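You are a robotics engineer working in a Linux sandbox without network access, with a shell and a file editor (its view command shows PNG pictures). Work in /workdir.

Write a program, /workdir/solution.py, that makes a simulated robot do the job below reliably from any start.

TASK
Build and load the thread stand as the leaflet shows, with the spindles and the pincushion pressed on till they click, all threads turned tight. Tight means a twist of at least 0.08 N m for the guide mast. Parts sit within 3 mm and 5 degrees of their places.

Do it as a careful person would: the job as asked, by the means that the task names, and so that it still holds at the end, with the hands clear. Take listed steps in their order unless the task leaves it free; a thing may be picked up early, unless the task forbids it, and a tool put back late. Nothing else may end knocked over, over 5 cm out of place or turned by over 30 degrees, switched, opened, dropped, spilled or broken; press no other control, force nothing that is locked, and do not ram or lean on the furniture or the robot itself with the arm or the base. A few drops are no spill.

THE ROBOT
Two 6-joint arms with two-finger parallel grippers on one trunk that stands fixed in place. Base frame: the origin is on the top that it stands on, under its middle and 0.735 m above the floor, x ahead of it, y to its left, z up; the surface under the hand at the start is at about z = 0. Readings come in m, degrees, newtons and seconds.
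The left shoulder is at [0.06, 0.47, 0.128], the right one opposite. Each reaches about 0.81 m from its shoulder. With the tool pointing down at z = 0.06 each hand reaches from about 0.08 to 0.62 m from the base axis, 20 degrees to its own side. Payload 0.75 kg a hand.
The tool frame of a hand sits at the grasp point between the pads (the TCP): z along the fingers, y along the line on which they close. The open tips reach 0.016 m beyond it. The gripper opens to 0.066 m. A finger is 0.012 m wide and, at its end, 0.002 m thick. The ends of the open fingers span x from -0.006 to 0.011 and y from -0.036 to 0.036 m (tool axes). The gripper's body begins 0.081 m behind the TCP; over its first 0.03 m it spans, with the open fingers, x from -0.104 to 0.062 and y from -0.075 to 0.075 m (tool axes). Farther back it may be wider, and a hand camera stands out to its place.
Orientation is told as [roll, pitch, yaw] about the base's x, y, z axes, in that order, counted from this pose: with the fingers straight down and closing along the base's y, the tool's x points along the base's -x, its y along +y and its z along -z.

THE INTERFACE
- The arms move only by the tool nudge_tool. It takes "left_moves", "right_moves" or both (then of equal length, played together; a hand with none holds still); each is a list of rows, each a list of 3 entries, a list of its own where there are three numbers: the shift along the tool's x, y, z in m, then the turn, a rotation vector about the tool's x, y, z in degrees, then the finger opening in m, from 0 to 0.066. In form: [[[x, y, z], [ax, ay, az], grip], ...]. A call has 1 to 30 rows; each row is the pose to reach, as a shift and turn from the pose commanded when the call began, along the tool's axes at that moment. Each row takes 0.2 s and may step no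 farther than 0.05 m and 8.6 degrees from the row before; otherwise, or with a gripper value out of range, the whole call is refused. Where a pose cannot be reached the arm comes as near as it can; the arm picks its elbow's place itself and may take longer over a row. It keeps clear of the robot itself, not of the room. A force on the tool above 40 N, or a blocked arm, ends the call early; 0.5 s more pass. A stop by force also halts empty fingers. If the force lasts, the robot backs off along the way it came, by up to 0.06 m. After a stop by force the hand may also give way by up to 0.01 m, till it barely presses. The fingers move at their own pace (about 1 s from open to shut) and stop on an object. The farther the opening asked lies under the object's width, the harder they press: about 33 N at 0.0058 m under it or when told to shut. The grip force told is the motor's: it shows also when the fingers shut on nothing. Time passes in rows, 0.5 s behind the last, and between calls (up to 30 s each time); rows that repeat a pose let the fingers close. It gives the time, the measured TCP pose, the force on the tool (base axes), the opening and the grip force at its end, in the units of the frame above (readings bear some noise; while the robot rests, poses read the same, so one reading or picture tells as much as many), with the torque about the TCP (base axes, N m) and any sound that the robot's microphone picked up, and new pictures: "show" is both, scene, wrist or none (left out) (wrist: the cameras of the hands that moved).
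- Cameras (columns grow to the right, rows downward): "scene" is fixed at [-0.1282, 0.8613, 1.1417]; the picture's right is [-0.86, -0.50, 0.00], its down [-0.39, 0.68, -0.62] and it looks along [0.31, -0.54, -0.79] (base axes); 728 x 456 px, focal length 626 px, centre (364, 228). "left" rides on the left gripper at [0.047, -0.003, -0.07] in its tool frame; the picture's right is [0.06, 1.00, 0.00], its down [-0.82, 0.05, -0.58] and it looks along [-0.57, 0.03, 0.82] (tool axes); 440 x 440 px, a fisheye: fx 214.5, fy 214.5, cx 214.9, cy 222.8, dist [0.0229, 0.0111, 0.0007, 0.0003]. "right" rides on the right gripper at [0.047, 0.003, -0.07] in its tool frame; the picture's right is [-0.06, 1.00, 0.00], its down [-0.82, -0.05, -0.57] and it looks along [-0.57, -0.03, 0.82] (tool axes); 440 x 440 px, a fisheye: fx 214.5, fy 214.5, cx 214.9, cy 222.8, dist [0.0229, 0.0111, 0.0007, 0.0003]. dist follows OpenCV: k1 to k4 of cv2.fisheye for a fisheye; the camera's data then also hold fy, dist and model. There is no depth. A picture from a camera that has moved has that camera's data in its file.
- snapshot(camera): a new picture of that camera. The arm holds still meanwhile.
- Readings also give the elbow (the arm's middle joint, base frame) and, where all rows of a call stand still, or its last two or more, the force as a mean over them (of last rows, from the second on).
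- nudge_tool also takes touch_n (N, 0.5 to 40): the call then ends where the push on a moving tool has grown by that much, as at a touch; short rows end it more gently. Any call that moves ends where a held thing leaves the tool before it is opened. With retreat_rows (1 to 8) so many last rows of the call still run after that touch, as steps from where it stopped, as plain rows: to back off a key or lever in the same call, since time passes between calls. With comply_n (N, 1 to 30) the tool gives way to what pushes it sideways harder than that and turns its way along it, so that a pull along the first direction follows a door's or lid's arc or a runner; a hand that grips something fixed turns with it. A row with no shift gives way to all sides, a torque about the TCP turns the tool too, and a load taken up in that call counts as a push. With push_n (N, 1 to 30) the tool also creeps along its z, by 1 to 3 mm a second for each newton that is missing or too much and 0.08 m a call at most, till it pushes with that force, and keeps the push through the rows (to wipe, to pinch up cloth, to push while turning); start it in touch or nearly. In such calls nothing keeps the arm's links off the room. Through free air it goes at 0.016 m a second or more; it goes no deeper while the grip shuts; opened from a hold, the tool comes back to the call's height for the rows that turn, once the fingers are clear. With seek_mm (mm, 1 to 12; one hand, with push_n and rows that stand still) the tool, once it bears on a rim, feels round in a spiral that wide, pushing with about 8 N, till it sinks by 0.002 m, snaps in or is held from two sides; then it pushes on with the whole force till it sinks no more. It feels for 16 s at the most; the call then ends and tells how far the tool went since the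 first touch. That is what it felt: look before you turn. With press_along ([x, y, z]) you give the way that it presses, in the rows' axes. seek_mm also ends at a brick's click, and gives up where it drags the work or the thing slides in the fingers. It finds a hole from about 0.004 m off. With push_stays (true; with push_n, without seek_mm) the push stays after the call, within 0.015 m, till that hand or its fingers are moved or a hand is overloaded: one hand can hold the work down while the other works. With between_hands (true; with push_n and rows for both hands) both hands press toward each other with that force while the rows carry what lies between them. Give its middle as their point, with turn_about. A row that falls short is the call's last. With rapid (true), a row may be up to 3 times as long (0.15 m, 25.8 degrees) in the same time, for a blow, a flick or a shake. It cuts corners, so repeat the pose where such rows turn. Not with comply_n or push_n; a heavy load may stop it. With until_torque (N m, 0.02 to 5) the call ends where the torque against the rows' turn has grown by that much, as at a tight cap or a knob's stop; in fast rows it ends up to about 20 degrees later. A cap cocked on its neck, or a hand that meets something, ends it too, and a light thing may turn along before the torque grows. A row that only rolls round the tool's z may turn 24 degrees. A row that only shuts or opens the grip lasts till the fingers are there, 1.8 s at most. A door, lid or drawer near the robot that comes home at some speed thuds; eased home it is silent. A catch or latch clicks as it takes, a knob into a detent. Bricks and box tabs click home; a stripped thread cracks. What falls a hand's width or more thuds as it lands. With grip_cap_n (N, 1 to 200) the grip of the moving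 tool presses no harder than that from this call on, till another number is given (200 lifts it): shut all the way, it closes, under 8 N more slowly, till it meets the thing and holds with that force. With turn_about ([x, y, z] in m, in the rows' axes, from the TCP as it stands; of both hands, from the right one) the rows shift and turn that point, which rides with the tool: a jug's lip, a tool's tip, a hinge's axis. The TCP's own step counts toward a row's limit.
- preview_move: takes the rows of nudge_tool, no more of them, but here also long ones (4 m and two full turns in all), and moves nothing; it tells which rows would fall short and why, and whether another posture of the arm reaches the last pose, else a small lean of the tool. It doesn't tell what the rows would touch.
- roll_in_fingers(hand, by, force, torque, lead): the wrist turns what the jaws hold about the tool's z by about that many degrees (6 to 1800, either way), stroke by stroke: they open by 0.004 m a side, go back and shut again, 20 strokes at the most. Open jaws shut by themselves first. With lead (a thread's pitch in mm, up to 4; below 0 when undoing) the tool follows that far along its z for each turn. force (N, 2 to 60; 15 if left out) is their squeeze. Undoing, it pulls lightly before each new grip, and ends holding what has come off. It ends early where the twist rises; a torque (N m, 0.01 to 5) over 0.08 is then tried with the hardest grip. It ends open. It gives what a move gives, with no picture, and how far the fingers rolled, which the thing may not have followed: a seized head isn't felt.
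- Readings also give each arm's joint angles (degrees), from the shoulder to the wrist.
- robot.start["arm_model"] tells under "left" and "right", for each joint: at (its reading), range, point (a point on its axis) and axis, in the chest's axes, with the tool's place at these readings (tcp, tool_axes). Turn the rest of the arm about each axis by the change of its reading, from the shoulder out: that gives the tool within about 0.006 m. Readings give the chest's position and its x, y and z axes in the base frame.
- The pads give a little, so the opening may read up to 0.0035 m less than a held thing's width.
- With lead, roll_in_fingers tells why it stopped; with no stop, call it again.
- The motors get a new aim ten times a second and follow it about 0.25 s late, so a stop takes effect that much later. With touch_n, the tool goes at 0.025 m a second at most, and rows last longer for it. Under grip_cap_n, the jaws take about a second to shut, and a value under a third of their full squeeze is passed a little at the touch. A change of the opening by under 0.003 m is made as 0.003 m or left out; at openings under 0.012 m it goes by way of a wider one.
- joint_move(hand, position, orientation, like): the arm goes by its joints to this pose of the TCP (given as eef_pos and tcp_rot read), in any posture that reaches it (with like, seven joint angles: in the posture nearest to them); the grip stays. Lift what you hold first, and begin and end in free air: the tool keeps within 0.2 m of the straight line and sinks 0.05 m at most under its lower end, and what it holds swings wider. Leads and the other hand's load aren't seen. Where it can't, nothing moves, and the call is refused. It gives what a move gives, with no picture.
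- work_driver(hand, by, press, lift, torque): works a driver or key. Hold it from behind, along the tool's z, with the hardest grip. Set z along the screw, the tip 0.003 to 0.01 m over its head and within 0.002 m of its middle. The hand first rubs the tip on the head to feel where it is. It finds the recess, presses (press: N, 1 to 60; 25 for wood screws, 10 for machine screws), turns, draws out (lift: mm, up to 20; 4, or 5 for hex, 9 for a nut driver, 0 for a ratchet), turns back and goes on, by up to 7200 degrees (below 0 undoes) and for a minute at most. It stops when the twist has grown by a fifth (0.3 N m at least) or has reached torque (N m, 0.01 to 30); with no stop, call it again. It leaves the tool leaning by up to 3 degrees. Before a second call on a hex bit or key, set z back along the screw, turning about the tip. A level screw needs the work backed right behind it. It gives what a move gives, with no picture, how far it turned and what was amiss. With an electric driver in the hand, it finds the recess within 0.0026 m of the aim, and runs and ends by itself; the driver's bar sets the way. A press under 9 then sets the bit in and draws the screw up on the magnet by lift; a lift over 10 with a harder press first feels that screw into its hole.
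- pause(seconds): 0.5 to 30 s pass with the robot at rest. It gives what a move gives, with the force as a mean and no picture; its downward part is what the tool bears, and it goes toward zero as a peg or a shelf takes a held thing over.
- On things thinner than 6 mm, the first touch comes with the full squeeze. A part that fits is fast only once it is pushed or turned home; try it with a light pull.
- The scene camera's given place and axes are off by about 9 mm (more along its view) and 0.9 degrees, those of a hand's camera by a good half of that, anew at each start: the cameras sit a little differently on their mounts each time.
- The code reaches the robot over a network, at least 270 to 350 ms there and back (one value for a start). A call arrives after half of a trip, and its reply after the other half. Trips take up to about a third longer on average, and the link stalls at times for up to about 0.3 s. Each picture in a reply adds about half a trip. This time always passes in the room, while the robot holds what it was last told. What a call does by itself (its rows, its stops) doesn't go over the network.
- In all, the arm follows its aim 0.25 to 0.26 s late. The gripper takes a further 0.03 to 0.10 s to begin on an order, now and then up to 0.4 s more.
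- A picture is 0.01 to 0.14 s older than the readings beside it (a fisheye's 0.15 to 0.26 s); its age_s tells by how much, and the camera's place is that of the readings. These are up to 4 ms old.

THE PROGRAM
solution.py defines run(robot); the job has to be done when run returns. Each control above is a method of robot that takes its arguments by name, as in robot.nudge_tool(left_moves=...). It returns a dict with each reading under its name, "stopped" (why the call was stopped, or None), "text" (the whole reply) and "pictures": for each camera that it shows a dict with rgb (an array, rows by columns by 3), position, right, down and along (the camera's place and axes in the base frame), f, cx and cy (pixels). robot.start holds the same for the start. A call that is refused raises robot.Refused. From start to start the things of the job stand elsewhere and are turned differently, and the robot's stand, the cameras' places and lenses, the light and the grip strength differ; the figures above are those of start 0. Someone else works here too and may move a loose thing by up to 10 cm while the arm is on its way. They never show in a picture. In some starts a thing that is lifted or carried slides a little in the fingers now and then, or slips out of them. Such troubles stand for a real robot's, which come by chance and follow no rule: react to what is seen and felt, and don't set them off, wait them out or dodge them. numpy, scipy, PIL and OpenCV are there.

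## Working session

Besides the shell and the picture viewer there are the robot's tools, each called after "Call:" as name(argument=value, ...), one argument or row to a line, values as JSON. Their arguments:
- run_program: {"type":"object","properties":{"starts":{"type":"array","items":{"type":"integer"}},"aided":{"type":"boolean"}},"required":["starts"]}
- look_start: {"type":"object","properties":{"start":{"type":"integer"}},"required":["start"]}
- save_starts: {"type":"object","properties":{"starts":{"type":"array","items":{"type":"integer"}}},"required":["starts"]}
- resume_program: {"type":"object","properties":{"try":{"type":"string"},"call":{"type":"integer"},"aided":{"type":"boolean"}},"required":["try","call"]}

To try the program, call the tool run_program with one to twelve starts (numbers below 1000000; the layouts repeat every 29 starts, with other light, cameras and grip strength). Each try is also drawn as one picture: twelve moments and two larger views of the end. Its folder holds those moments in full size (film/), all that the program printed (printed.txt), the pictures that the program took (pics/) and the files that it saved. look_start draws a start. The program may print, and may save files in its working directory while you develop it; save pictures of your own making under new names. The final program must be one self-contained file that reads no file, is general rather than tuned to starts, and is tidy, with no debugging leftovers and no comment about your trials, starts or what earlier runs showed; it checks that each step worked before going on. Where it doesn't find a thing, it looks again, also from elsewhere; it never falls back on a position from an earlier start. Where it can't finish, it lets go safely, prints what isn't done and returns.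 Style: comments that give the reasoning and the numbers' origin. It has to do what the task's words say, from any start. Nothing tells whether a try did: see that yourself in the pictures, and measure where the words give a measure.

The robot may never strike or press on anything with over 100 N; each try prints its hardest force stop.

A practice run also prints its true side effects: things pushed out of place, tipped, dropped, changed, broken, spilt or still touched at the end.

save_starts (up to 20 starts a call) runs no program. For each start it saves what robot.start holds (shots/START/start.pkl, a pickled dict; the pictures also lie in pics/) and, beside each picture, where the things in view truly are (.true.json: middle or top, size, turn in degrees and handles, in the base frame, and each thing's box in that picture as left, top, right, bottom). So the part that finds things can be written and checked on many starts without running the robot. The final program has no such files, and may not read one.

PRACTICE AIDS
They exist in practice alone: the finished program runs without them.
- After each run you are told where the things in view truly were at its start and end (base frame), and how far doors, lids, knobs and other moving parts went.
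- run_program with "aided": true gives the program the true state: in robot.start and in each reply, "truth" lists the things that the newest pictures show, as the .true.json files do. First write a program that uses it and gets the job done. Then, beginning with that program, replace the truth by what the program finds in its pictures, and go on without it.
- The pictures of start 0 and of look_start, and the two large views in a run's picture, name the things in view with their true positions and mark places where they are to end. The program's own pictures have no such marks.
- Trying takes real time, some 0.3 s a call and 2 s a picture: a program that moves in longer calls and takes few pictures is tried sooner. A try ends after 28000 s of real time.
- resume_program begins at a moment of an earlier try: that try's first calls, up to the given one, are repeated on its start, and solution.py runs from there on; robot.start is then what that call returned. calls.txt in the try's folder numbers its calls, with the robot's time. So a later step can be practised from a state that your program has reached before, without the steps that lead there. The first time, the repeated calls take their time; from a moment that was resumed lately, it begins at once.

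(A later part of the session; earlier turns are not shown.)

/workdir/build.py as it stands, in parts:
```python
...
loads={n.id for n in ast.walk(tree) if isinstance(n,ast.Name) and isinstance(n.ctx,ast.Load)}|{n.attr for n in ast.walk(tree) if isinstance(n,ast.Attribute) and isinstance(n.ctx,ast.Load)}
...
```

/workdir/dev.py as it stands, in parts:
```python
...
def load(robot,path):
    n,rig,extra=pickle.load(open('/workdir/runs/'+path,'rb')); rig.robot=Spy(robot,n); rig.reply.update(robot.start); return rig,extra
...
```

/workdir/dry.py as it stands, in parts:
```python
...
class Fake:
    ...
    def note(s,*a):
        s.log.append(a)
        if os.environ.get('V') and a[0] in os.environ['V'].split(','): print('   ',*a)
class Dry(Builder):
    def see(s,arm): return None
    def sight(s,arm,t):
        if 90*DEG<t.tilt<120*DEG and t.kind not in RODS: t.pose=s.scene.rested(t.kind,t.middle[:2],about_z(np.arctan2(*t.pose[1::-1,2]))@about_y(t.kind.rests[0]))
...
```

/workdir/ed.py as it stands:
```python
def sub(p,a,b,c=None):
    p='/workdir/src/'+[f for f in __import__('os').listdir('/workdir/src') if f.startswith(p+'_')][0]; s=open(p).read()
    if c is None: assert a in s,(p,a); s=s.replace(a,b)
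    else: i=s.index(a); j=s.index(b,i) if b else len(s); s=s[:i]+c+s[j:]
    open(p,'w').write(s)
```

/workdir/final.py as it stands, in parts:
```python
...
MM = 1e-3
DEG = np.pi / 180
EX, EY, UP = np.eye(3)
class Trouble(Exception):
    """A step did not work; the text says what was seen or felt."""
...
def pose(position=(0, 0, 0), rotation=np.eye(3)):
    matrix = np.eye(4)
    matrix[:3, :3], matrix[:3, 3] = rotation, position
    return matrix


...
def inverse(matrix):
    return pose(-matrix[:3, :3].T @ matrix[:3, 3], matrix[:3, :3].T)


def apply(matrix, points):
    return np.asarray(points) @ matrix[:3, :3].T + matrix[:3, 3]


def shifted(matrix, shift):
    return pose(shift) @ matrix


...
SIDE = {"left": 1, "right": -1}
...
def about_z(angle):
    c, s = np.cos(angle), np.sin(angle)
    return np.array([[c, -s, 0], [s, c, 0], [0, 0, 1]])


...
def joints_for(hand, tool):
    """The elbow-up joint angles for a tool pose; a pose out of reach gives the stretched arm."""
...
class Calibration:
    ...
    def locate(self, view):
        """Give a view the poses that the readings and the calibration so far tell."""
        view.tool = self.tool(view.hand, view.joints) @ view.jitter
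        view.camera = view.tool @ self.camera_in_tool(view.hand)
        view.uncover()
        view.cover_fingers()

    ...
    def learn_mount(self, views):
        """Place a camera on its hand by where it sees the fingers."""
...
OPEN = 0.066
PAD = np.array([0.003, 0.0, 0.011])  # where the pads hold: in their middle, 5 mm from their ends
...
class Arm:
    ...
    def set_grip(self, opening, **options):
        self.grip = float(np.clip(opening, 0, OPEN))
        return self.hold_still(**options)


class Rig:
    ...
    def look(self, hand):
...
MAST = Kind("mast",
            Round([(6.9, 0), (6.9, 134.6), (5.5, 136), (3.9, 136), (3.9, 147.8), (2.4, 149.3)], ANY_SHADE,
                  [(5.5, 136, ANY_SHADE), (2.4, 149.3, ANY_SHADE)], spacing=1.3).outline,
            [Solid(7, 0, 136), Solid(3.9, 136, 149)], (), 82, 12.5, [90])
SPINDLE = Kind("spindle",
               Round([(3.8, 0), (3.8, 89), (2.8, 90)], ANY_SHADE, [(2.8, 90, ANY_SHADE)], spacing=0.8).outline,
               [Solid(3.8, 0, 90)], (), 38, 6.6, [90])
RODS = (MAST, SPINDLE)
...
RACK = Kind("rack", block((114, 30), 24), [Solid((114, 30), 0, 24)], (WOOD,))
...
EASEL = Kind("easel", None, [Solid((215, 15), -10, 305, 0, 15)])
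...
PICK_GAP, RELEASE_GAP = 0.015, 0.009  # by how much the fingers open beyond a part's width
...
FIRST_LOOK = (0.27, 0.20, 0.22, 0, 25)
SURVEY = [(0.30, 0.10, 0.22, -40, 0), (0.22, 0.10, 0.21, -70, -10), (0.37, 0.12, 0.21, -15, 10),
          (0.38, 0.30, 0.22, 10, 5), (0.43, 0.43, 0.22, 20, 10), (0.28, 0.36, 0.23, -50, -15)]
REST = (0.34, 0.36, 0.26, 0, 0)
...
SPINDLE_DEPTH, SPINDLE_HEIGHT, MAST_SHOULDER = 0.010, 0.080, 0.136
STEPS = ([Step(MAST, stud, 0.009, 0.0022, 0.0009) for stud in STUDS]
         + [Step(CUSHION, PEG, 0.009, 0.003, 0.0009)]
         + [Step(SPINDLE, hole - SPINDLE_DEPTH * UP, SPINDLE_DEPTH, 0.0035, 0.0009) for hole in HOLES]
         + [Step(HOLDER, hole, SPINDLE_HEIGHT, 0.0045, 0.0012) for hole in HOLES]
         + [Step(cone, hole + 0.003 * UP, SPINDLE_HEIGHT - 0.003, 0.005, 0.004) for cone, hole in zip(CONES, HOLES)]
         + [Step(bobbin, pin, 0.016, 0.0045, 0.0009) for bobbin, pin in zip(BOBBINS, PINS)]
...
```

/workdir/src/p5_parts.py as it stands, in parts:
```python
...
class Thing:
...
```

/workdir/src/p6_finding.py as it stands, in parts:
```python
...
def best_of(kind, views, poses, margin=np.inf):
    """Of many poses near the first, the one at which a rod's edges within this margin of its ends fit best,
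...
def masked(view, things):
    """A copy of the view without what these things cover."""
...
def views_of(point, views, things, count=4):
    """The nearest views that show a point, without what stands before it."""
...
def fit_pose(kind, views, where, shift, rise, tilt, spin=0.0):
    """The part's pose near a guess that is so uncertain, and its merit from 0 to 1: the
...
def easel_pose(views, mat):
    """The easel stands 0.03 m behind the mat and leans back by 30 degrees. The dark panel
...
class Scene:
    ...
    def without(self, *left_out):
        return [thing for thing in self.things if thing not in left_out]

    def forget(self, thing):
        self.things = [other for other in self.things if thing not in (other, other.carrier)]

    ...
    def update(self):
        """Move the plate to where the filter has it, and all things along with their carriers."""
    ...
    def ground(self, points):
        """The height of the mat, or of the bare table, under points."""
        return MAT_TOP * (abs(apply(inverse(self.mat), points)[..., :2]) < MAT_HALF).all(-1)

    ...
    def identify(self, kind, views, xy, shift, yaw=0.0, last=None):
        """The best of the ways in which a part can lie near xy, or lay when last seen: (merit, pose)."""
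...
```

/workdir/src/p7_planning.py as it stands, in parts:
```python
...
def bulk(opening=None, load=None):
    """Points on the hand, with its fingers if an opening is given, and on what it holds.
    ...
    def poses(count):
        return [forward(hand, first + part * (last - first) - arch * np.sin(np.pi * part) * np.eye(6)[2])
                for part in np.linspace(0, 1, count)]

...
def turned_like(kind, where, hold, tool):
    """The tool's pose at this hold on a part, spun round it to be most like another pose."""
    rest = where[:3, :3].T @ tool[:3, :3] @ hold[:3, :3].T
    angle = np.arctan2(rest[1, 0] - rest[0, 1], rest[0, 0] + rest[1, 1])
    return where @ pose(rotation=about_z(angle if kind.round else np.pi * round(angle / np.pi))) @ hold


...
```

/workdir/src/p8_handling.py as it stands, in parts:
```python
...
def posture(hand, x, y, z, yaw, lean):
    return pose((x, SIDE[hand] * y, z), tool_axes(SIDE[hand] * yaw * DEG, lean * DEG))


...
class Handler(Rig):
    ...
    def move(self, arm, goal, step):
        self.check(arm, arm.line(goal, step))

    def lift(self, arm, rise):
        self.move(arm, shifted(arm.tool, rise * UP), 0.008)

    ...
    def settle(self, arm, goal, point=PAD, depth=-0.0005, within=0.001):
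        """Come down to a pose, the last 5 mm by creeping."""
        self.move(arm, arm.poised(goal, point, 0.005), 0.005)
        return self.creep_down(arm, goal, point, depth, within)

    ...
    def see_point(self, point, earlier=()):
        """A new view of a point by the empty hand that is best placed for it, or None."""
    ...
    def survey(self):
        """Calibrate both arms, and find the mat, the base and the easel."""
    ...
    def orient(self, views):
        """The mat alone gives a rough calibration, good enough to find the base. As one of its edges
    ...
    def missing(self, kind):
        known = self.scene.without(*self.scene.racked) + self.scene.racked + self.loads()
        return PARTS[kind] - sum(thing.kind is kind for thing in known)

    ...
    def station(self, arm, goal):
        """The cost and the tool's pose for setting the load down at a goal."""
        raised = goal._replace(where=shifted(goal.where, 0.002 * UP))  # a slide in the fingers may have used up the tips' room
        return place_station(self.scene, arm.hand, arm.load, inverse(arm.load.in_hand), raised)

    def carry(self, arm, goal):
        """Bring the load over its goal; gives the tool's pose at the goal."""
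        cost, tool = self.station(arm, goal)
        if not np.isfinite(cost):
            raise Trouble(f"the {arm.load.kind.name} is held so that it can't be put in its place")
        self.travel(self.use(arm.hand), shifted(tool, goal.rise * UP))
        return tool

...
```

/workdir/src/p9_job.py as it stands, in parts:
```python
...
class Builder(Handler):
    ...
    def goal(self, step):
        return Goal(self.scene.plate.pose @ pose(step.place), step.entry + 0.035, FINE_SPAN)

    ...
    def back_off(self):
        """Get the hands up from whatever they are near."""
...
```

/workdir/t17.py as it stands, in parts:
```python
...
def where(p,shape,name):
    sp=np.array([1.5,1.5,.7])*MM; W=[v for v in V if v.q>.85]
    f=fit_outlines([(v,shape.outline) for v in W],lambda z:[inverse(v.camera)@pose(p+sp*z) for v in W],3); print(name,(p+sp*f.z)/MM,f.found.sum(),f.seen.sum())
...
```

```bash
cd /workdir && cat src/p0_head.py src/p1_geometry.py src/p4_motion.py; cat ed.py; cat exp_drop.py
```

```text
"""Builds and loads the thread stand, in the order of its leaflet: two masts are screwed onto the
studs, the pincushion and three spindles are pressed on till they click, and the cone holders, the
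cones, the bobbins and the guide bar are put on.

The arms are soft and their readings some degrees off, while the parts fit within a millimetre.
So the hands' cameras calibrate the arms all the time, against the mat and the stand's base, and
each part is looked at before it is taken, in the hand and in its place. What goes wrong raises
Trouble; the hands then back off, look round for whatever is missing, and try the step again.
"""
import contextlib
import copy
import itertools
import re
from collections import namedtuple

import cv2
import numpy as np
from scipy.ndimage import gaussian_filter, gaussian_filter1d, maximum_filter1d
from scipy.spatial.transform import Rotation

cv2.setNumThreads(1)

# ----------------------------------------------------------------------------
# Rigid motions. A pose is a 4 x 4 matrix; lengths are in m, angles in radians.
# ----------------------------------------------------------------------------
MM = 1e-3
DEG = np.pi / 180
EX, EY, UP = np.eye(3)


class Trouble(Exception):
    """A step did not work; the text says what was seen or felt."""


def unit(v):
    return np.asarray(v, float) / (np.linalg.norm(v, axis=-1, keepdims=True) + 1e-12)


def norm(v):
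    return float(np.linalg.norm(v))


def wrap(angle):
    return (angle + np.pi) % (2 * np.pi) - np.pi


def turn(vector):
    """The rotation matrix of a rotation vector."""
    return cv2.Rodrigues(np.array(vector, float).reshape(3, 1))[0]


def turn_vector(rotation):
    return Rotation.from_matrix(rotation).as_rotvec()


def turn_onto(a, b):
    """The shortest rotation that takes direction a to direction b."""
    axis = np.cross(a, b)
    if norm(axis) < 1e-9:
        axis = 1e-12 * np.cross(a, EX if abs(a[0]) < 0.9 else EY)
    return turn(axis / norm(axis) * np.arctan2(norm(axis), np.dot(a, b)))


def angle_between(a, b):
    return float(np.arccos(np.clip(unit(a) @ unit(b), -1, 1)))


def pose(position=(0, 0, 0), rotation=np.eye(3)):
    matrix = np.eye(4)
    matrix[:3, :3], matrix[:3, 3] = rotation, position
    return matrix


def flat_pose(x, y, yaw, z=0.0):
    return pose((x, y, z), turn(yaw * UP))


def yaw_of(matrix):
    return float(np.arctan2(matrix[1, 0], matrix[0, 0]))


def inverse(matrix):
    return pose(-matrix[:3, :3].T @ matrix[:3, 3], matrix[:3, :3].T)


def apply(matrix, points):
    return np.asarray(points) @ matrix[:3, :3].T + matrix[:3, 3]


def shifted(matrix, shift):
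    return pose(shift) @ matrix


def from_twist(twist):
    return pose(twist[:3], turn(twist[3:]))


def to_twist(matrix):
    return np.r_[matrix[:3, 3], turn_vector(matrix[:3, :3])]


def between(a, b, step=0.02, step_angle=6 * DEG):
    """Poses along the straight way from a (left out) to b."""
    twist = to_twist(inverse(a) @ b)
    count = int(np.ceil(max(norm(twist[:3]) / step, norm(twist[3:]) / step_angle, 1e-6)))
    return [a @ from_twist(twist * (i + 1) / count) for i in range(count)]


TOOL_DOWN = np.diag([-1.0, 1.0, -1.0])  # the tool's axes at roll, pitch, yaw = 0


def tool_axes(yaw, lean=0.0):
    """Fingers down, the camera looking toward yaw; lean > 0 swings the tips that way."""
    return turn(yaw * UP) @ turn(-lean * EY) @ TOOL_DOWN


# ----------------------------------------------------------------------------
# The arm's kinematics; the link lengths are those of robot.start["arm_model"].
# ----------------------------------------------------------------------------
UPPER_ARM = np.array([0.06, 0.0, 0.30])  # shoulder to elbow, with the shoulder at 0
FOREARM = 0.30
HAND_LENGTH = 0.20  # wrist to TCP
SHOULDER = {"left": np.array([0.06, 0.47, 0.128]), "right": np.array([0.06, -0.47, 0.128])}
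SIDE = {"left": 1, "right": -1}


def about_y(angle):
    c, s = np.cos(angle), np.sin(angle)
    return np.array([[c, 0, s], [0, 1, 0], [-s, 0, c]])


def about_z(angle):
    c, s = np.cos(angle), np.sin(angle)
    return np.array([[c, -s, 0], [s, c, 0], [0, 0, 1]])


def forward(hand, q, stretch=(0.0, 0.0)):
    """The tool's pose at six joint angles; stretch lengthens the two long links."""
    sense = -SIDE[hand]
    axes = about_z(sense * q[0]) @ about_y(q[1])
    point = SHOULDER[hand] + axes @ (UPPER_ARM + stretch[0] * UP)
    axes = axes @ about_y(q[2])
    point = point + axes[:, 2] * (FOREARM + stretch[1])
    axes = axes @ about_z(sense * q[3]) @ about_y(q[4]) @ about_z(sense * q[5])
    return pose(point + HAND_LENGTH * axes[:, 2], axes)


def joints_for(hand, tool):
    """The elbow-up joint angles for a tool pose; a pose out of reach gives the stretched arm."""
    sense, upper = -SIDE[hand], norm(UPPER_ARM)
    bend = np.arctan2(UPPER_ARM[0], UPPER_ARM[2])
    wrist = tool[:3, 3] - HAND_LENGTH * tool[:3, 2] - SHOULDER[hand]
    span = np.clip(norm(wrist), 0.05, upper + FOREARM - 1e-6)
    swing = np.arctan2(wrist[1], wrist[0])
    elbow = np.arccos((span**2 - upper**2 - FOREARM**2) / (2 * upper * FOREARM)) + bend
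    shoulder = (np.arctan2(np.hypot(*wrist[:2]), wrist[2]) - bend
                - np.arccos((span**2 + upper**2 - FOREARM**2) / (2 * upper * span)))
    rest = (about_z(swing) @ about_y(shoulder + elbow)).T @ tool[:3, :3]
    return np.array([sense * swing, shoulder, elbow, sense * np.arctan2(rest[1, 2], rest[0, 2]),
                     np.arccos(np.clip(rest[2, 2], -1, 1)),
                     sense * np.arctan2(rest[2, 1], -rest[2, 0])])


# ----------------------------------------------------------------------------
# Moving the arms. All poses here are true poses; the calibration turns them
# into joint readings, and a model of the soft servos turns those into commands.
# ----------------------------------------------------------------------------
OPEN = 0.066
PAD = np.array([0.003, 0.0, 0.011])  # where the pads hold: in their middle, 5 mm from their ends
TIPS = np.array([0.003, 0.0, 0.016])
# Friction leaves a soft joint up to PLAY short of its aim in the way that it last moved.
PLAY = DEG * np.array([0.09, 0.68, 0.22, 0.04, 0.06, 0.02])
# The servos' stiffness in N m per radian, from how far the joints give when the tool pushes.
STIFFNESS = np.array([43, 265, 227, 10, 37, 10])
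MAX_ROWS = 30
# A row may step 0.05 m and 8.6 degrees; taking up the play needs the rest.
ROW_SHIFT, ROW_TURN = 0.028, 4.8 * DEG


class Arm:
    def __init__(self, rig, hand):
        self.rig, self.hand = rig, hand
        self.slack = np.zeros(6)  # how much of the play each command has taken up
        self.aim = self.sent = None  # the joints last aimed at, and the pose sent for them
        self.jitter = np.eye(4)  # by how much the latest picture put the tool off the calibration's model
        self.grip = OPEN
        self.load = None

    @property
    def joints(self):
        return joints_for(self.hand, tool_reading(self.rig.reply, self.hand))

    @property
    def tool(self):
        return self.rig.calibration.tool(self.hand, self.joints) @ self.jitter

    def joints_at(self, tool):
        return self.rig.calibration.joints(self.hand, tool @ inverse(self.jitter))

    @property
    def width(self):
        return self.rig.reply[self.hand + "_width"]

    @property
    def force(self):
        return np.array(self.rig.reply[self.hand + "_ft_force"])

    def command(self, joints, slack):
        """The pose to ask for, for the joints to come to rest so. The arm's weight pulls the
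        shoulder down by about 2.2 degrees for each m of reach, and the elbow by 0.4."""
        reach = norm((apply(forward(self.hand, joints), -0.1 * UP) - SHOULDER[self.hand])[:2])
        return forward(self.hand, joints - DEG * np.array([0, 2.2 * reach, 0.4, 0, 0, 0]) + slack)

    def anchor(self):
        """Take it that nothing pushes on the arm: what is left of the last aim is then an
        error of the model, and the next rows make up for it."""
        self.aim = self.joints
        self.sent = self.command(self.aim, self.slack)

    def _row(self, origin):
        self.sent = self.command(self.aim, self.slack)
        twist = to_twist(inverse(origin) @ self.sent)
        return [list(twist[:3]), list(twist[3:] / DEG), self.grip]

    def rows(self, path):
        """A row for each pose, with the friction's play taken up."""
        self.anchor()
        origin, rows = self.sent, []
        for tool in path:
            aim = self.joints_at(tool)
            change, self.aim = wrap(aim - self.aim), aim
            # The play is taken up faster than the joint moves, but not at once.
            self.slack = np.clip(self.slack + 6 * change, -PLAY, PLAY)
            rows.append(self._row(origin))
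        return rows

    def bear(self, force, point=PAD):
        """Aim the joints so that a point of the tool pushes straight down with this force. A plain
        move down would also push it outward, as the soft joints give way unevenly."""
        if self.sent is None:
            self.anchor()
        joints, origin, rows = self.joints, self.sent, []
        heights = [apply(forward(self.hand, joints + 1e-4 * e), point)[2] for e in [*np.eye(6), np.zeros(6)]]
        give = -force * (heights[:6] - heights[6]) / 1e-4 / STIFFNESS
        first, last = np.r_[self.aim, self.slack], np.r_[joints + give, np.clip(give, -PLAY, PLAY)]
        for both in np.linspace(first, last, 3 + int(abs(last - first).max() / DEG))[1:]:
            self.aim, self.slack = both[:6], both[6:]
            rows.append(self._row(origin))
        return self.nudge(rows[:MAX_ROWS])

    def nudge(self, rows, **options):
        reply = self.rig.call("nudge_tool", **{self.hand + "_moves": rows}, **options)
        if reply["stopped"]:
            self.sent = None
        return reply

    def follow(self, path, **options):
        return self.rig.follow({self.hand: path}, **options)

    def line(self, goal, step=0.02, **options):
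        """Move straight to a pose, step m a row, and ease in over the last rows."""
        path = between(self.tool, goal, min(step, ROW_SHIFT), ROW_TURN)
        before = path[-2] if len(path) > 1 else self.tool
        return self.follow(path[:-1] + between(before, goal, step / 2.5, ROW_TURN / 2.5), **options)

    def fine_turns(self, tool, point, shift, spin=0.0):
        """The turns of the last four joints that shift a point of the tool and spin it about the
        vertical. The first two have too much play for fine moves; the price is a slight tilt."""
        joints = self.joints_at(tool)
        here, *near = (forward(self.hand, joints + 1e-4 * e) for e in [np.zeros(6), *np.eye(6)[2:]])
        effects = [np.r_[apply(there, point) - apply(here, point), yaw_of(there @ inverse(here))] for there in near]
        return np.r_[0, 0, 1e-4 * np.linalg.solve(np.transpose(effects), np.r_[shift, spin])]

    def poised(self, tool, point, height):
        """The pose from which creeping down by this height ends in the given one."""
        joints = self.joints_at(tool) + self.fine_turns(tool, point, height * UP)
        return self.rig.calibration.tool(self.hand, joints) @ self.jitter

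    def creep(self, point, shift, spin=0.0):
        """A step of a millimetre or so. Any longer move ends about a millimetre off, at random."""
        if self.sent is None:
            self.anchor()
        turns = self.fine_turns(self.tool, point, shift, spin)
        self.aim, self.slack = self.aim + turns, np.clip(self.slack + 4 * turns, -PLAY, PLAY) * [0, 0, 1, 1, 1, 1]
        return self.nudge([self._row(self.sent)])["stopped"]

    def miss(self, goal, point=(0, 0, 0)):
        """From where a point of the tool is to where it would be at the goal."""
        return apply(goal, point) - apply(self.tool, point)

    def hold_still(self, rows=1, **options):
        return self.nudge([[[0, 0, 0], [0, 0, 0], self.grip]] * rows, **options)

    def roll(self, angle, sink=0.0, step=23 * DEG, **options):
        """Turn the last joint alone, clockwise as the camera looks, and sink along its axis."""
        count = int(np.ceil(abs(angle) / step)) or 1
        self.sent = None
        return self.nudge([[[0, 0, sink * part], [0, 0, angle / DEG * part], self.grip]
                           for part in np.arange(1, count + 1) / count], **options)

    def roll_to(self, end):
        """The roll that brings the last joint to this angle from its middle."""
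        return end + SIDE[self.hand] * self.joints[5]

    def set_grip(self, opening, **options):
        self.grip = float(np.clip(opening, 0, OPEN))
        return self.hold_still(**options)


class Rig:
    """The robot, its calibration and its latest readings."""

    def __init__(self, robot):
        self.robot, self.reply = robot, dict(robot.start)
        self.calibration = Calibration(robot.start)
        self.arms = {hand: Arm(self, hand) for hand in SIDE}
        self.white = {hand: np.ones(3) for hand in SIDE}  # what grey looks like to each camera

    def call(self, name, **arguments):
        try:
            reply = getattr(self.robot, name)(**arguments)
        except self.robot.Refused as refusal:
            raise Trouble(f"the robot refused a move: {refusal}") from refusal
        self.reply.update(reply)
        return reply

    def follow(self, paths, **options):
        """Move one hand or both along poses; gives the reason if the robot stopped on the way."""
        for first in range(0, min(map(len, paths.values())), MAX_ROWS):
            moves = {hand + "_moves": self.arms[hand].rows(path[first:first + MAX_ROWS])
                     for hand, path in paths.items()}
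            stopped = self.call("nudge_tool", **moves, **options)["stopped"]
            if stopped:
                for hand in paths:
                    self.arms[hand].sent = None
                return stopped
        return None

    def look(self, hand):
        picture = self.robot.snapshot(camera=hand)["pictures"][hand]
        view = View(hand, picture, self.arms[hand].width, self.calibration.mount[hand])
        view.white = self.white[hand]
        self.calibration.locate(view)
        return view


def sub(p,a,b,c=None):
    p='/workdir/src/'+[f for f in __import__('os').listdir('/workdir/src') if f.startswith(p+'_')][0]; s=open(p).read()
    if c is None: assert a in s,(p,a); s=s.replace(a,b)
    else: i=s.index(a); j=s.index(b,i) if b else len(s); s=s[:i]+c+s[j:]
    open(p,'w').write(s)
import sys
sys.path.insert(0,'/workdir')
import dev
from dev import *
def run(robot):
    rng=np.random.default_rng(start_no()); dropped=set(); travel,lift=Builder.travel,Builder.lift; plan={}
    def when(b,arm):
        if arm.load is None or arm.load.kind not in RODS: return None
        n=b.next_step()
        if n in dropped: return None
        return plan.setdefault(n,rng.choice(['lift','first','second','second']))
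    def let(b,arm,rows):
        dropped.add(b.next_step()); arm.grip=arm.width+.008; arm.follow(rows); arm.set_grip(0)
        print('DROP',arm.load.kind.name,b.robot.n,np.int32(arm.tool[:3,3]/MM)); b.note('DROP'); b.check(arm)
    def my_travel(b,arm,goal):
        w=when(b,arm)
        if w=='second': plan[b.next_step()]='first'
        if w=='first':
            path=route(b.scene,arm,goal,b.scene.things)+[goal]; k=int(rng.uniform(.2,1)*len(path))
            arm.follow(path[:max(k-2,1)]); let(b,arm,path[max(k-2,1):k+1] or [goal])
        travel(b,arm,goal)
    def my_lift(b,arm,rise):
        if when(b,arm)=='lift':
            lift(b,arm,rng.uniform(.1,.8)*rise); let(b,arm,[shifted(arm.tool,.008*UP),shifted(arm.tool,.016*UP)])
        lift(b,arm,rise)
    Builder.travel,Builder.lift=my_travel,my_lift
    b=Builder(Spy(robot)); dev.DEBUG=hook(b.robot); dev.ATTEMPTS=6
    b.search(b.survey())
    b.done|=set(range(len(STEPS)))-{0,1,3,4}
    for _ in range(2):
        try: b.build(); print('DONE'); break
        except Trouble as t: print('GAVE UP',t); b.done.add(b.next_step())
        except Exception: print(traceback.format_exc()[-900:]); break
    print('calls',b.robot.n)
    b.robot.snapshot(camera='scene')
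```

```bash
cd /workdir && sed -n 125,190p src/p6_finding.py; cat src/p3_calibration.py
```

```text
def evidence(kind, view):
    if kind.colours:
        rgb = cv2.GaussianBlur(np.float32(view.rgb / view.white), (0, 0), 0.8)
        return np.max([likeness(rgb, colour) for colour in kind.colours], 0)
    # A white holder is bright on the mat; on the white table, only its dark bore gives it away.
    amid_white = cv2.erode(darkness(view), np.ones((13, 13))) < 0.3
    bore = cv2.dilate(spots(view, 13, cv2.MORPH_BLACKHAT) * amid_white, np.ones((5, 5)))
    return 3 * (np.clip(bore - 0.1, 0, 0.3) + np.clip(spots(view, 35, cv2.MORPH_TOPHAT) - 0.3, 0, 0.1))


def masked(view, things):
    """A copy of the view without what these things cover."""
    view = copy.copy(view)
    view.free = view.free.copy()
    for thing in things:
        view.cover(thing.points)
    return view


def views_of(point, views, things, count=4):
    """The nearest views that show a point, without what stands before it."""
    found = []
    for view in sorted(views, key=lambda view: norm(view.camera[:3, 3] - point)):
        eye = view.camera[:3, 3]
        if len(found) < count and view.shows(view.pixels(point)):
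            ray = np.linspace(point, eye, 40)[1:]
            found.append(masked(view, [thing for thing in things if thing.kind not in (PLATE, EASEL)
                                       and 0 < thing.distance(ray).argmin() and thing.distance(ray).min() < 0.15]))
    return found


def colour_match(kind, views, where):
    """How well the side of a part that faces the cameras shows its colours, from 0 to 1. Of two
    colours, the second begins 10.5 mm above the foot, as on the pincushion; each has to be there."""
    matches, zones = [], []
    for view in views:
        toward = unit(apply(inverse(where), view.camera[:3, 3]) - kind.middle)
        # Rays from a little inside the part toward the camera; what counts is where they leave it.
        rays = (0.85 * kind.skin + 0.15 * kind.middle)[:, None] + np.linspace(0, 2 * kind.radius, 24)[:, None] * toward
        inside = np.cumsum(kind.distance(rays) < 0.001, 1).argmax(1)
        points = rays[np.arange(len(rays)), inside][inside < 8]
        pixels = view.pixels(apply(where, points))
        counted = view.shows(pixels) & ((kind not in CONES) | (points[:, 2] > 0.005))  # a cone's flange is white
        if counted.any():
            rgb, zone = view.colours(pixels[counted]) / view.white, (points[counted, 2] > 0.0105) * (len(kind.colours) - 1)
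            matches += list(np.choose(zone, [likeness(rgb, colour) for colour in kind.colours]))
            zones += list(zone)
    if not zones:
        return 0.0
    counts = np.bincount(zones)
    return (np.bincount(zones, matches) / (counts + 1))[counts >= 0.3 * counts.max()].min()


def fit_pose(kind, views, where, shift, rise, tilt, spin=0.0):
    """The part's pose near a guess that is so uncertain, and its merit from 0 to 1: the
    share of its edges that is found, lessened if its colour is missing."""
    if not views:
        return where, 0.0
    spread, middle = np.r_[shift, shift, rise, tilt, tilt, spin], apply(where, kind.middle)
    cameras = [inverse(view.camera) for view in views]

    def part_at(z):
        step = spread * z[:6]
        return pose(middle + step[:3], where[:3, :3] @ turn(step[3:])) @ pose(-kind.middle)

    def place(z):
# ----------------------------------------------------------------------------
# Calibration: one Kalman filter for both arms' errors, the cameras' mounts, the
# mat and the stand's base plate. Every picture that shows them improves it.
# ----------------------------------------------------------------------------
# The mat and the plate, measured in rectified pictures. The plate's x runs along it
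# toward the pincushion's peg, its y from the bobbin pins toward the masts' studs.
MAT_HALF = np.array([0.429, 0.169])
MAT_TOP = 0.009
TABLE_HALF = np.array([0.615, 0.39])  # the mat lies within 0.01 m of the middle of a top 0.01 m larger
TABLE_NEAR = -0.06  # the x of its near edge, which lies just behind the robot's post
PLATE_HALF = np.array([0.130, 0.065])
PLATE_TOP = 0.014
HOLES = [np.array([x, 0.0, PLATE_TOP]) for x in (-0.068, 0.0, 0.068)]
HOLE_RADIUS = 0.004
PINS = [np.array([x, -0.046, PLATE_TOP]) for x in (-0.068, 0.0, 0.068)]
STUDS = [np.array([x, 0.047, PLATE_TOP]) for x in (-0.110, 0.110)]
PEG = np.array([0.110, -0.043, PLATE_TOP])
TIP_HEIGHT, TIP_RADIUS = 0.0148, 0.0022
STUD_SHAPE = Round([(2.8, 0), (2.8, 8), (2, 9)], (-1.5, 0.6, 0.6, 0), spacing=2)
PEG_SHAPE = Round([(4, 0), (4, 9)], (-0.8, 0.2, 0.5, 0), spacing=2)

# A finger's edges as its camera sees them (tool frame, y from the pad's face), triangulated
# from pictures at several openings; and a loose rim round all that the finger covers.
FINGER_EDGES = [((8.27, 2.27, 15), (15.27, 18.0, -20), (0, 1, 1), 14),
                ((8, 0.12, 15.84), (0, 0.12, 15.84), (0, -1, 0), 5),
                ((-2.1, 0.25, 14), (-21.6, 5.58, -40), (0, -1, 0), 16)]
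FINGER_SHADOW = MM * np.array([[9.5, -1, 17], [-3, -1, 17], [-37, 8.5, -80], [-37, 120, -80],
                               [30, 120, -50], [26, 40, -38], [17, 19, -19], [9.5, 3, 17]])


def finger_outline(width):
    edges = [line_edge((MM * np.array(a) + width / 2 * EY) * [1, side, 1],
                       (MM * np.array(b) + width / 2 * EY) * [1, side, 1],
                       np.array(outward) * [1, side, 1], DARKER, count)
             for a, b, outward, count in FINGER_EDGES for side in (1, -1)]
    return lambda eye: np.vstack(edges)


def mat_outline(eye):
    return slab_edges(eye, MAT_HALF, -MAT_TOP, 0, DARKER, DARKER, 0.015)


def plate_outline(eye):
    # The plate is told by its blue-green tint, which the shadow beside it lacks.
    edges = [slab_edges(eye, PLATE_HALF, 0, PLATE_TOP, (1.6, -0.65, -0.65, 0), (2, -1, -1, 0), 0.006)]
    # Where a side is seen broadly, the top is brighter than that.
    creases = slab_edges(np.zeros(3), PLATE_HALF, 0, PLATE_TOP, None, BRIGHTER, 0.006)
    edges.append(creases[((eye - creases[:, :3]) * creases[:, 6:9]).sum(1) > 0.15 * eye[2]])
    edges += [ring_edge(hole, HOLE_RADIUS, DARKER, 10) for hole in HOLES]
    for place, shape in ((STUDS[0], STUD_SHAPE), (STUDS[1], STUD_SHAPE), (PEG, PEG_SHAPE)):
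        edges.append(shape.outline(eye - place) + np.r_[place, np.zeros(10)])
    # A pin's round tip mirrors the ceiling, and so shows as a bright disc from all sides.
    for tip in np.array(PINS) + TIP_HEIGHT * UP:
        disc = ring_edge(np.zeros(3), TIP_RADIUS, BRIGHTER, 12)
        disc[:, :9] = (disc[:, :9].reshape(-1, 3) @ turn_onto(UP, eye - tip).T).reshape(-1, 9)
        edges.append(disc + np.r_[tip, np.zeros(10)])
    return np.vstack(edges)


# An outline that is fixed in the mat's or the plate's frame, and the view with all that hides it left out.
Mark = namedtuple("Mark", "frame outline view")


class Calibration:
    # For each arm: six joint offsets, the shoulder's place, two link lengths, the camera's
    # mount. The spreads follow the task's figures (2 to 6 degrees at the tool; a camera some
    # 5 mm and 0.5 degrees off, more along its view).
    ARM_SPREAD = np.r_[DEG * np.array([1.3, 0.8, 0.8, 2.5, 2.0, 2.5]), [1.2 * MM] * 5,
                       MM * np.array([4, 4, 9]), [0.35 * DEG] * 3]
    ARM = {"left": slice(0, 17), "right": slice(17, 34)}
    FLAT = {"mat": slice(34, 37), "plate": slice(37, 40)}  # x, y, yaw
    # What no model explains of one reading: the encoders' steps and the gears' play.
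    JITTER = np.r_[[0.5 * MM] * 3, [0.12 * DEG] * 3]

    def __init__(self, start):
        self.state = np.zeros(40)
        self.covariance = np.diag(np.r_[self.ARM_SPREAD, self.ARM_SPREAD, [1e-6] * 6] ** 2)
        self.mount = {hand: inverse(tool_reading(start, hand)) @ camera_of(start["pictures"][hand])
                      for hand in SIDE}

    def tool(self, hand, joints, state=None):
        """Where the tool truly is when the joints read so."""
        errors = (self.state if state is None else state)[self.ARM[hand]]
        return shifted(forward(hand, joints + errors[:6], errors[9:11]), errors[6:9])

    def joints(self, hand, tool):
        """What the joints read when the tool truly is there."""
        errors = self.state[self.ARM[hand]]
        aim = shifted(tool, -errors[6:9])
        joints = joints_for(hand, aim)
        stretch = forward(hand, joints, errors[9:11])[:3, 3] - forward(hand, joints)[:3, 3]
        return joints_for(hand, shifted(aim, -stretch)) - errors[:6]

    def camera_in_tool(self, hand, state=None):
        errors = (self.state if state is None else state)[self.ARM[hand]]
        return self.mount[hand] @ from_twist(errors[11:])

    def frame(self, name, state=None):
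        return flat_pose(*(self.state if state is None else state)[self.FLAT[name]], MAT_TOP)

    def locate(self, view):
        """Give a view the poses that the readings and the calibration so far tell."""
        view.tool = self.tool(view.hand, view.joints) @ view.jitter
        view.camera = view.tool @ self.camera_in_tool(view.hand)
        view.uncover()
        view.cover_fingers()

    def doubt(self, name, shift, angle, guess=None):
        """Admit that the mat or the plate may have moved so far, or start from a new guess."""
        part = self.FLAT[name]
        if guess is not None:
            self.state[part] = guess
            self.covariance[part, :] = self.covariance[:, part] = 0
        self.covariance[part, part] += np.diag([shift, shift, angle]) ** 2

    def _absorb(self, fit, factor):
        size = len(self.state)
        self.state = self.state + factor @ fit.z[:size]
        self.covariance = factor @ np.linalg.inv(fit.weight)[:size, :size] @ factor.T

    def learn_mount(self, views):
        """Place a camera on its hand by where it sees the fingers."""
        factor = np.linalg.cholesky(self.covariance)
        for view in views:
            view.uncover()
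        fit = fit_outlines(
            [(view, finger_outline(view.width)) for view in views],
            lambda z: [inverse(self.camera_in_tool(views[0].hand, self.state + factor @ z))] * len(views),
            len(self.state))
        good = fit.found.sum() > 0.75 * fit.seen.sum()
        if good:
            self._absorb(fit, factor)
        for view in views:
            self.locate(view)
        return good

    def _fit_view(self, view, marks, covariance):
        factor, size = np.linalg.cholesky(covariance), len(self.state)

        def place(z):
            state = self.state + factor @ z[:size]
            tool = self.tool(view.hand, view.joints, state) @ from_twist(self.JITTER * z[size:])
            world = inverse(tool @ self.camera_in_tool(view.hand, state))
            return [world @ self.frame(mark.frame, state) for mark in marks]

        return fit_outlines([(mark.view, mark.outline) for mark in marks], place, size + 6), factor

    def learn(self, view, marks, share):
        """Refine the filter and the view's pose by these marks, unless the picture has less than
        this share of the edges of the mat or the plate. Gives those of the two that it shows clearly."""
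        fit, factor = self._fit_view(view, marks, self.covariance)
        owners = np.array([[mark.frame == name for mark in marks] for name in self.FLAT])
        found, seen = owners @ fit.found, owners @ fit.seen
        if found[1] < 0.8 * seen[1]:
            # The plate slides easily. It is taken to have been nudged if that explains clearly more edges.
            nudged = self._fit_view(view, marks, self.covariance + np.diag(np.r_[np.zeros(37), 0.004, 0.004, 0.025] ** 2))
            if DEBUG: DEBUG('try', fit, nudged)
            if nudged[0].found.sum() > fit.found.sum() + 12 + 0.08 * seen[1]:
                fit, factor = nudged
                found, seen = owners @ fit.found, owners @ fit.seen
                if DEBUG: DEBUG('note', 'nudged', (factor @ fit.z[:40])[37:] * [1e3, 1e3, 57], fit.found, fit.seen)
        if DEBUG: DEBUG('learn', fit.found, fit.seen, '%.1f' % norm(fit.z))
        if found.sum() < 12 or (found < share * seen - 6).any() or norm(fit.z) > 7:
            return []
        view.jitter = from_twist(self.JITTER * fit.z[-6:])
        self._absorb(fit, factor)
        self.locate(view)
        return list(itertools.compress(self.FLAT, found > np.clip(0.7 * seen, 10, 25)))


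def tool_reading(reply, hand):
    rotation = Rotation.from_euler("xyz", reply[hand + "_tcp_rot"], degrees=True).as_matrix()
    return pose(reply[hand + "_eef_pos"], rotation @ TOOL_DOWN)
```

```bash
cd /workdir && cat build.py; cat dryall.sh; cat t120.py | head -60
```

```text
"""src/p*.py -> one file without the practice hooks"""
import glob,re,sys,ast
text=''.join(open(f).read() for f in sorted(glob.glob('/workdir/src/p*.py')))
text=re.sub(r'\n    def note\(self, \*words\):\n.*\n','',text)
lines=[l for l in text.split('\n') if not re.match(r'\s*(if DEBUG\b|self\.note\(|DEBUG = None)',l)]
text='\n'.join(lines)
assert 'DEBUG' not in text and 'note(' not in text
tree=ast.parse(text)
out=sys.argv[1] if len(sys.argv)>1 else '/workdir/final.py'
open(out,'w').write(text)
# names that are defined but never used, locals that are never read, long lines
loads={n.id for n in ast.walk(tree) if isinstance(n,ast.Name) and isinstance(n.ctx,ast.Load)}|{n.attr for n in ast.walk(tree) if isinstance(n,ast.Attribute) and isinstance(n.ctx,ast.Load)}
defs={n.name for n in ast.walk(tree) if isinstance(n,(ast.FunctionDef,ast.ClassDef))}|{n.id for n in ast.walk(tree) if isinstance(n,ast.Name) and isinstance(n.ctx,ast.Store)}|{n.attr for n in ast.walk(tree) if isinstance(n,ast.Attribute) and isinstance(n.ctx,ast.Store)}|{(a.asname or a.name) for n in ast.walk(tree) if isinstance(n,(ast.Import,ast.ImportFrom)) for a in n.names}
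print('unused:',sorted(defs-loads-{'run','_','__init__'}))
for f in ast.walk(tree):
    if isinstance(f,ast.FunctionDef):
        N=[n for n in ast.walk(f) if isinstance(n,ast.Name)]
        u=({n.id for n in N if isinstance(n.ctx,ast.Store)}|{a.arg for a in f.args.args})-{n.id for n in N if isinstance(n.ctx,ast.Load)}-{'_','self'}
        if u: print('  unread in',f.name,u)
print(len(lines),'lines;',sum(len(l)>120 for l in lines),'over 120')
cd /workdir; A=(); B=(); i=0; for n in "$@"; do if ((i++%2)); then A+=($n); else B+=($n); fi; done
timeout 570 python3 dry.py ${A[@]} > /tmp/d1.txt 2>&1 & timeout 570 python3 dry.py ${B[@]} > /tmp/d2.txt 2>&1; wait
cat /tmp/d1.txt /tmp/d2.txt | sed 's/calls.*rows [0-9]* //; s/[lr][0-2]\.[0-9]\/[0-9.]* \?/./g' | cut -c1-260
from rods2 import *
for i in (15,16,7,13,14,0,5,11):
    b,V,T=case(i); sc=b.scene
    for t in [t for t in sc.all(SPINDLE) if t.carrier is sc.plate and i in(15,16)]: sc.forget(t)
    known=[t for t in sc.things if t.kind not in (PLATE,POST,FOOT)]
    for n in (1,2,len(V)):
        t0=time.time()
        print(i,n,[('%.2f'%m,np.int32(apply(w,SPINDLE.middle)*1e3).tolist(),int(angle_between(w[:3,2],UP)/DEG)) for m,w in sc.find_leaning(V[:n],known)],'%.1fs'%(time.time()-t0))
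    print('   truth',[(k.name,np.int32(c*1e3).tolist(),t) for k,c,y,t in T])
```

```bash
cd /workdir && cp -r src bak/src_ctx17 && cat > /tmp/e.py <<'EOF'
from ed import sub
# 1. the last joint must not wrap during a slide
sub('p7','''                for index in np.argsort(costs)[:6]:
                    if np.isfinite(costs[index]):
                        tools, body = [where @ holds[index] for where in path], bulk(width + PICK_GAP)
''','''                for index in np.argsort(costs)[:6]:
                    tools, body = [where @ holds[index] for where in path], bulk(width + PICK_GAP)
                    # A jump in the joints would mean that one of them passes its end on the way.
                    jump = abs(np.diff([joints_for(hand, tool) for tool in tools], axis=0)).max()
                    if np.isfinite(costs[index]) and jump < 90 * DEG:
''')
# leaning spindles
sub('p6','''                yield fit_pose(SPINDLE, near, best_of(SPINDLE, near, mouth @ leans)[1], 0.001, 0.0015, DEG)[::-1]
''','''                where, merit = fit_pose(SPINDLE, near, best_of(SPINDLE, near, mouth @ leans)[1], 0.001, 0.0015, DEG)
                # The wider the cone of leans, the likelier it is that other edges fit one of them.
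                yield merit + (0.05 if where[2, 2] > np.cos(10 * DEG) else -0.05), where
''')
# 5. mast on its pin
sub('p8','''        if stopped:
            raise Trouble(f"the {arm.hand} hand was stopped: {stopped}")
''','''        if arm.load is not None and arm.load.kind is MAST and arm.width < MAST.width - 0.003:
            sunk = MAST_SHOULDER + 0.007 - apply(inverse(arm.load.in_hand), PAD)[2]
            if sunk > 0.015:
                arm.load.in_hand = arm.load.in_hand @ pose(-sunk * UP)
                raise Trouble(f"the mast has slid through the {arm.hand} hand as far as its pin")
        if stopped:
            raise Trouble(f"the {arm.hand} hand was stopped: {stopped}")
''')
sub('p8','''"""Raise if the last move was stopped, or if the load is no longer between the fingers."""''','''"""Raise if the last move was stopped, or if the fingers no longer hold their load as they did."""''')
# survey retry
sub('p8','    def survey(self):','    def orient(self, views):','''    def survey(self):
        """Calibrate both arms, and find the mat, the base and the easel; if need be, again from other poses."""
        for attempt in range(3):
            views = self.look_round(attempt * np.array([-0.015, 0, 0.015, 12, 0]))
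            if self.orient(views):
                self.scene.things.append(Thing(EASEL, easel_pose(views, self.scene.mat)))
                return views
        raise Trouble("the views don't agree on where the mat and the base are")

    def look_round(self, change):
        """Each camera is first placed on its hand, and then shown the table."""
        views = []
        self.move(self.arms["right"], posture("right", *REST), 0.04)
        for hand, arm in self.arms.items():
            for yaw in (0, -25, 25):  # the fingers have to stand out against what lies behind them
                self.move(arm, posture(hand, *FIRST_LOOK) @ pose(rotation=about_z(yaw * DEG)), 0.04)
                fingers = []
                for opening in (0.025, 0.045, OPEN):
                    arm.set_grip(opening)
                    fingers.append(self.look(hand))
                if self.calibration.learn_mount(fingers):
                    break
            views.append(fingers[-1])
            for numbers in SURVEY + change:
                self.move(arm, posture(hand, *numbers), 0.04)
                views.append(self.look(hand))
            self.move(arm, posture(hand, *REST), 0.04)
        return views

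''')
sub('p8','''can be mistaken, the filter then starts again with both, till the views agree."""''','''can be mistaken, the filter then starts again with both. Tells whether the views came to agree."""''')
sub('p8','''            if min(shown.count(hand) for hand in SIDE) >= 3:
                break
        else:
            raise Trouble("the views don't agree on where the mat and the base are")
        for view in views:
            calibration.locate(view)
        self.scene.things.append(Thing(EASEL, easel_pose(views, self.scene.mat)))
''','''            if min(shown.count(hand) for hand in SIDE) >= 3:
                for view in views:
                    calibration.locate(view)
                return True
        calibration.state, calibration.covariance = fresh.state, fresh.covariance
        self.scene.forget(self.scene.plate)
        return False
''')
# 2. recognise
sub('p8','    def sight(self, arm, thing):','        merit, where = self.scene.identify(anchor','''    def recognise(self, thing, views):
        """Correct the pose of a loose part by new views; raise if it is gone."""
        anchor = thing.carrier or thing
        views = [masked(view, self.loads() + [rod for rod in self.scene.things if rod.carrier is anchor]) for view in views]
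        if anchor.kind is not RACK:
            views = views_of(thing.middle, views, self.scene.without(thing))
''')
sub('p8','''        anchor.pose = where
        self.scene.update()
        return view
''','''        anchor.pose = where
        self.scene.update()
''')
sub('p8','''            self.sight(arm, thing)
            tool = turned_like(kind, thing.pose, move.hold, tool)
''','''            view = self.see(arm)
            if not lying:  # from so near and so aslant, a rod's sheen doesn't show where it lies
                self.recognise(thing, [view])
            tool = turned_like(kind, thing.pose, move.hold, tool)
''')
sub('p8','''        if thing.kind not in RODS:
            self.sight(arm, thing)
''','''        if thing.kind not in RODS:
            self.recognise(thing, [self.see(arm)])
''')
sub('p8','''        # One that is upside down is first let go''','''        if thing.is_lying_rod:
            views = []
            for end in (0, 2):
                views += filter(None, [self.see_point(apply(thing.pose, end * thing.kind.middle), views)])
            self.recognise(thing, views)
        # One that is upside down is first let go''')
sub('p8','''        tool = self.carry(arm, goal)
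        for last in (False, True):
            view = self.see(arm)
''','''        tool = self.carry(arm, goal)
        if thing.kind in RODS and goal.where[2, 2] > 0.9:
            # Where along it the pads hold a rod that lay is known only to 12 mm, so its foot feels for the ground.
            self.move(arm, shifted(tool, 0.03 * UP), 0.009)
            self.see(arm)
            sunk = self.settle(arm, shifted(tool, 0.015 * UP), PAD, 0.03, 0.003)
            self.note("felt", sunk / MM)
            thing.in_hand = thing.in_hand @ pose((sunk - 0.015) * UP)
            self.lift(arm, 0.02)
        for last in (False, True):
            view = self.see(arm)
''')
# 3. fetch
sub('p9','''            if not things:
                raise Trouble(f"no {step.kind.name} is found")
''','''            # A rod that has dropped may lie in the way of the others, so it is sought and taken first.
            if not things or step.kind in RODS and self.missing(step.kind) > 0 and self.scene.retries < 4:
                raise Trouble(f"a {step.kind.name} isn't found")
            things = [thing for thing in things if thing.carrier is None] or things
''')
# 4. spare loads
sub('p9','''            if arm.load and (regrip or arm.load.kind is not step.kind or not np.isfinite(self.station(arm, self.goal(step))[0])):
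''','''            if arm.load and (regrip or self.is_spare(arm.load, number) or not np.isfinite(self.station(arm, self.goal(step))[0])):
''')
sub('p9','''    def recover(self, number):''','''    def is_spare(self, load, number):
        return load.kind is not STEPS[number].kind or number in self.mounted

    def recover(self, number):''')
sub('p9','''any(load.kind is not STEPS[number].kind for load in self.loads())''','''any(self.is_spare(load, number) for load in self.loads())''')
# 6. arithmetic failures
sub('p9','''            except Trouble as trouble:
                print(f"{STEPS''','''            except MISHAPS as trouble:
                print(f"{STEPS''')
sub('p9','''                self.note("TROUBLE", trouble)
''','''                self.note("TROUBLE", trouble)
                if DEBUG and not isinstance(trouble, Trouble): import traceback; print("CRASH", traceback.format_exc()[-900:])
''')
sub('p9','''        with contextlib.suppress(Trouble):
            self.back_off()
        for arm in self.arms.values():
            with contextlib.suppress(Trouble):
''','''        with contextlib.suppress(*MISHAPS):
            self.back_off()
        for arm in self.arms.values():
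            with contextlib.suppress(*MISHAPS):
''')
sub('p9','''    except Trouble as trouble:
        print(f"Given up''','''    except MISHAPS as trouble:
        print(f"Given up''')
sub('p1','''    """A step did not work; the text says what was seen or felt."""
''','''    """A step did not work; the text says what was seen or felt."""


# A fit to a picture that shows too little can also fail in its arithmetic, and is then tried again likewise.
MISHAPS = (Trouble, ValueError, IndexError, ArithmeticError, cv2.error)
''')
EOF
python3 /tmp/e.py 2>&1 || PYTHONPATH=/workdir python3 /tmp/e.py; grep -n "sight(" src/*.py dry.py t118.py dev.py | head -20; python3 build.py
```

```text
dry.py:30:    def sight(s,arm,t):
unused: []
2660 lines; 52 over 120
```

```bash
cd /workdir && diff -r bak/src_ctx17 src | grep -c '^[<>]'; grep -n "MISHAPS" src/*.py | head; sed -n 1,200p dry.py
```

```text
102
src/p1_geometry.py:27:MISHAPS = (Trouble, ValueError, IndexError, ArithmeticError, cv2.error)
src/p9_job.py:368:            except MISHAPS as trouble:
src/p9_job.py:378:        with contextlib.suppress(*MISHAPS):
src/p9_job.py:381:            with contextlib.suppress(*MISHAPS):
src/p9_job.py:393:    except MISHAPS as trouble:
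from dev import *
import dev
dev.PLAY=np.zeros(6); dev.STIFFNESS=STIFFNESS*100; Arm.command=lambda s,j,sl:forward(s.hand,j)
F=pickle.load(open('/workdir/found.pkl','rb'))
class Fake:
    Refused=KeyError
    def __init__(s,n):
        s.start=pickle.load(open(f'/workdir/shots/{n}/start.pkl','rb')); s.T={h:posture(h,*REST) for h in SIDE}; s.w={h:.066 for h in SIDE}; s.rows=0; s.calls=0; s.log=[]; s.held={}
        s.start.update(s.reply())
    def reply(s):
        r={'stopped':None}
        for h,T in s.T.items(): r.update({h+'_eef_pos':T[:3,3],h+'_tcp_rot':Rotation.from_matrix(T[:3,:3]@TOOL_DOWN).as_euler('xyz',True),h+'_width':s.w[h],h+'_ft_force':[0,0,0]})
        return r
    def nudge_tool(s,**k):
        s.calls+=1
        for h in SIDE:
            R=k.get(h+'_moves')
            if R:
                P=[np.eye(4)]+[from_twist(np.r_[r[0],np.array(r[1])*DEG]) for r in R]; s.rows+=len(R)
                for a,b in zip(P,P[1:]):
                    t=to_twist(inverse(a)@b); assert norm(t[:3])<.05 and norm(t[3:])<8.6*DEG,t
                s.T[h]=s.T[h]@P[-1]; s.w[h]=max(R[-1][2],s.held.get(h,.005))
        return dict(s.reply(),heard=None)
    def roll_in_fingers(s,**k): s.w[k['hand']]=.066; return dict(s.reply(),stopped='twist')
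    def note(s,*a):
        s.log.append(a)
        if os.environ.get('V') and a[0] in os.environ['V'].split(','): print('   ',*a)
class Dry(Builder):
    def see(s,arm): return None
    def sight(s,arm,t):
        if 90*DEG<t.tilt<120*DEG and t.kind not in RODS: t.pose=s.scene.rested(t.kind,t.middle[:2],about_z(np.arctan2(*t.pose[1::-1,2]))@about_y(t.kind.rests[0]))
    def sight_load(s,*a,**k): return True
    def shifted_in_hand(s,*a): return False
    def press(s,arm,n,*a): s.done.add(n)
    def sight_plate(s,*a): pass
    def confirm(s,*a): pass
    def creep_down(s,arm,goal,point,depth,within=.001,spin=False): return Builder.creep_down(s,arm,goal,point,.003 if within==np.inf else depth,within,spin)
    def screw(s,arm,n): s.robot.held.pop(arm.hand,0); arm.set_grip(.022); s.done.add(n); s.lift(arm,.07)
    def pick(s,m): s.robot.held[m.hand]=m.thing.kind.width; return Builder.pick(s,m)
    def let_go(s,arm,*a,**k): s.robot.held.pop(arm.hand,0); return Builder.let_go(s,arm,*a,**k)
    def recover(s,*a): raise RuntimeError('trouble')
def setup(n):
    b=Dry(Fake(n)); T=truth0(n); sc=b.scene; cal=b.calibration; by=lambda k:[t for t in T if t['name']==k]
    m=np.array([t['centre'] for t in by('guide mast')]); my=.05 if m[:,1].max()>.39 else 0 if m[:,1].max()>.34 else -.05
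    cal.doubt('mat',.01,.01,(.38,my,-np.pi/2)); p=by('thread stand base')[0]; cal.doubt('plate',.01,.01,(*p['centre'][:2],p['yaw']*DEG))
    sc.things+=[Thing(EASEL,sc.mat@pose((0,MAT_HALF[1]+.029,-MAT_TOP),turn(-30*DEG*EX))@pose((.02,0,0))),sc.plate]; sc.update()
    def add(k,t):
        H=list(sc.lying(k,t['centre'][:2],t.get('yaw',0)*DEG)); sc.things.append(Thing(k,min(H,key=lambda h:abs(angle_between(h[0][:3,2],UP)/DEG-t['tilt']))[0]))
    for t in by('cone holder'): add(HOLDER,t)
    rng=np.random.default_rng(n)
    for K,name in((CONES,'quilting thread cone'),(BOBBINS,'large metal bobbin')):
        for i,t in zip(rng.permutation(3),by(name)): add(K[i],t)
    add(BAR,by('thread guide bar')[0])
    if n in F: sc.things.append(Thing(CUSHION,dict(F[n])['pincushion']))
    else: add(CUSHION,dict(centre=(.159,.078),tilt=180) if n==18 else dict(centre=(.265,-.2),tilt=0))
    R=Thing(RACK,flat_pose(*m.mean(0)[:2],np.pi/2,MAT_TOP)); sc.things.append(R)
    sc.update(); return b
if __name__=='__main__':
  for n in map(int,sys.argv[1:]):
    t0=time.time(); b=setup(n)
    try: b.build(); res='ok'
    except RuntimeError: res='FAIL at %d'%len(b.done)
    L=b.robot.log
    print(n,res,'%.0fs'%(time.time()-t0),'calls',b.robot.calls,'rows',b.robot.rows,'|',*[' %s %.0f %s %.1f;'%(a[1].round(),a[2],[x[:4] for x in a[3]],a[4]) for a in L if a[0]=='slide to'],'aside',' '.join(''.join(w[:2] for w in a[1].split())+a[2][0]+a[5] for a in L if a[0]=='aside'),'| cost',' '.join(a[2][0]+a[3] for a in L if a[0]=='fetch' and a[2]),flush=True)
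```

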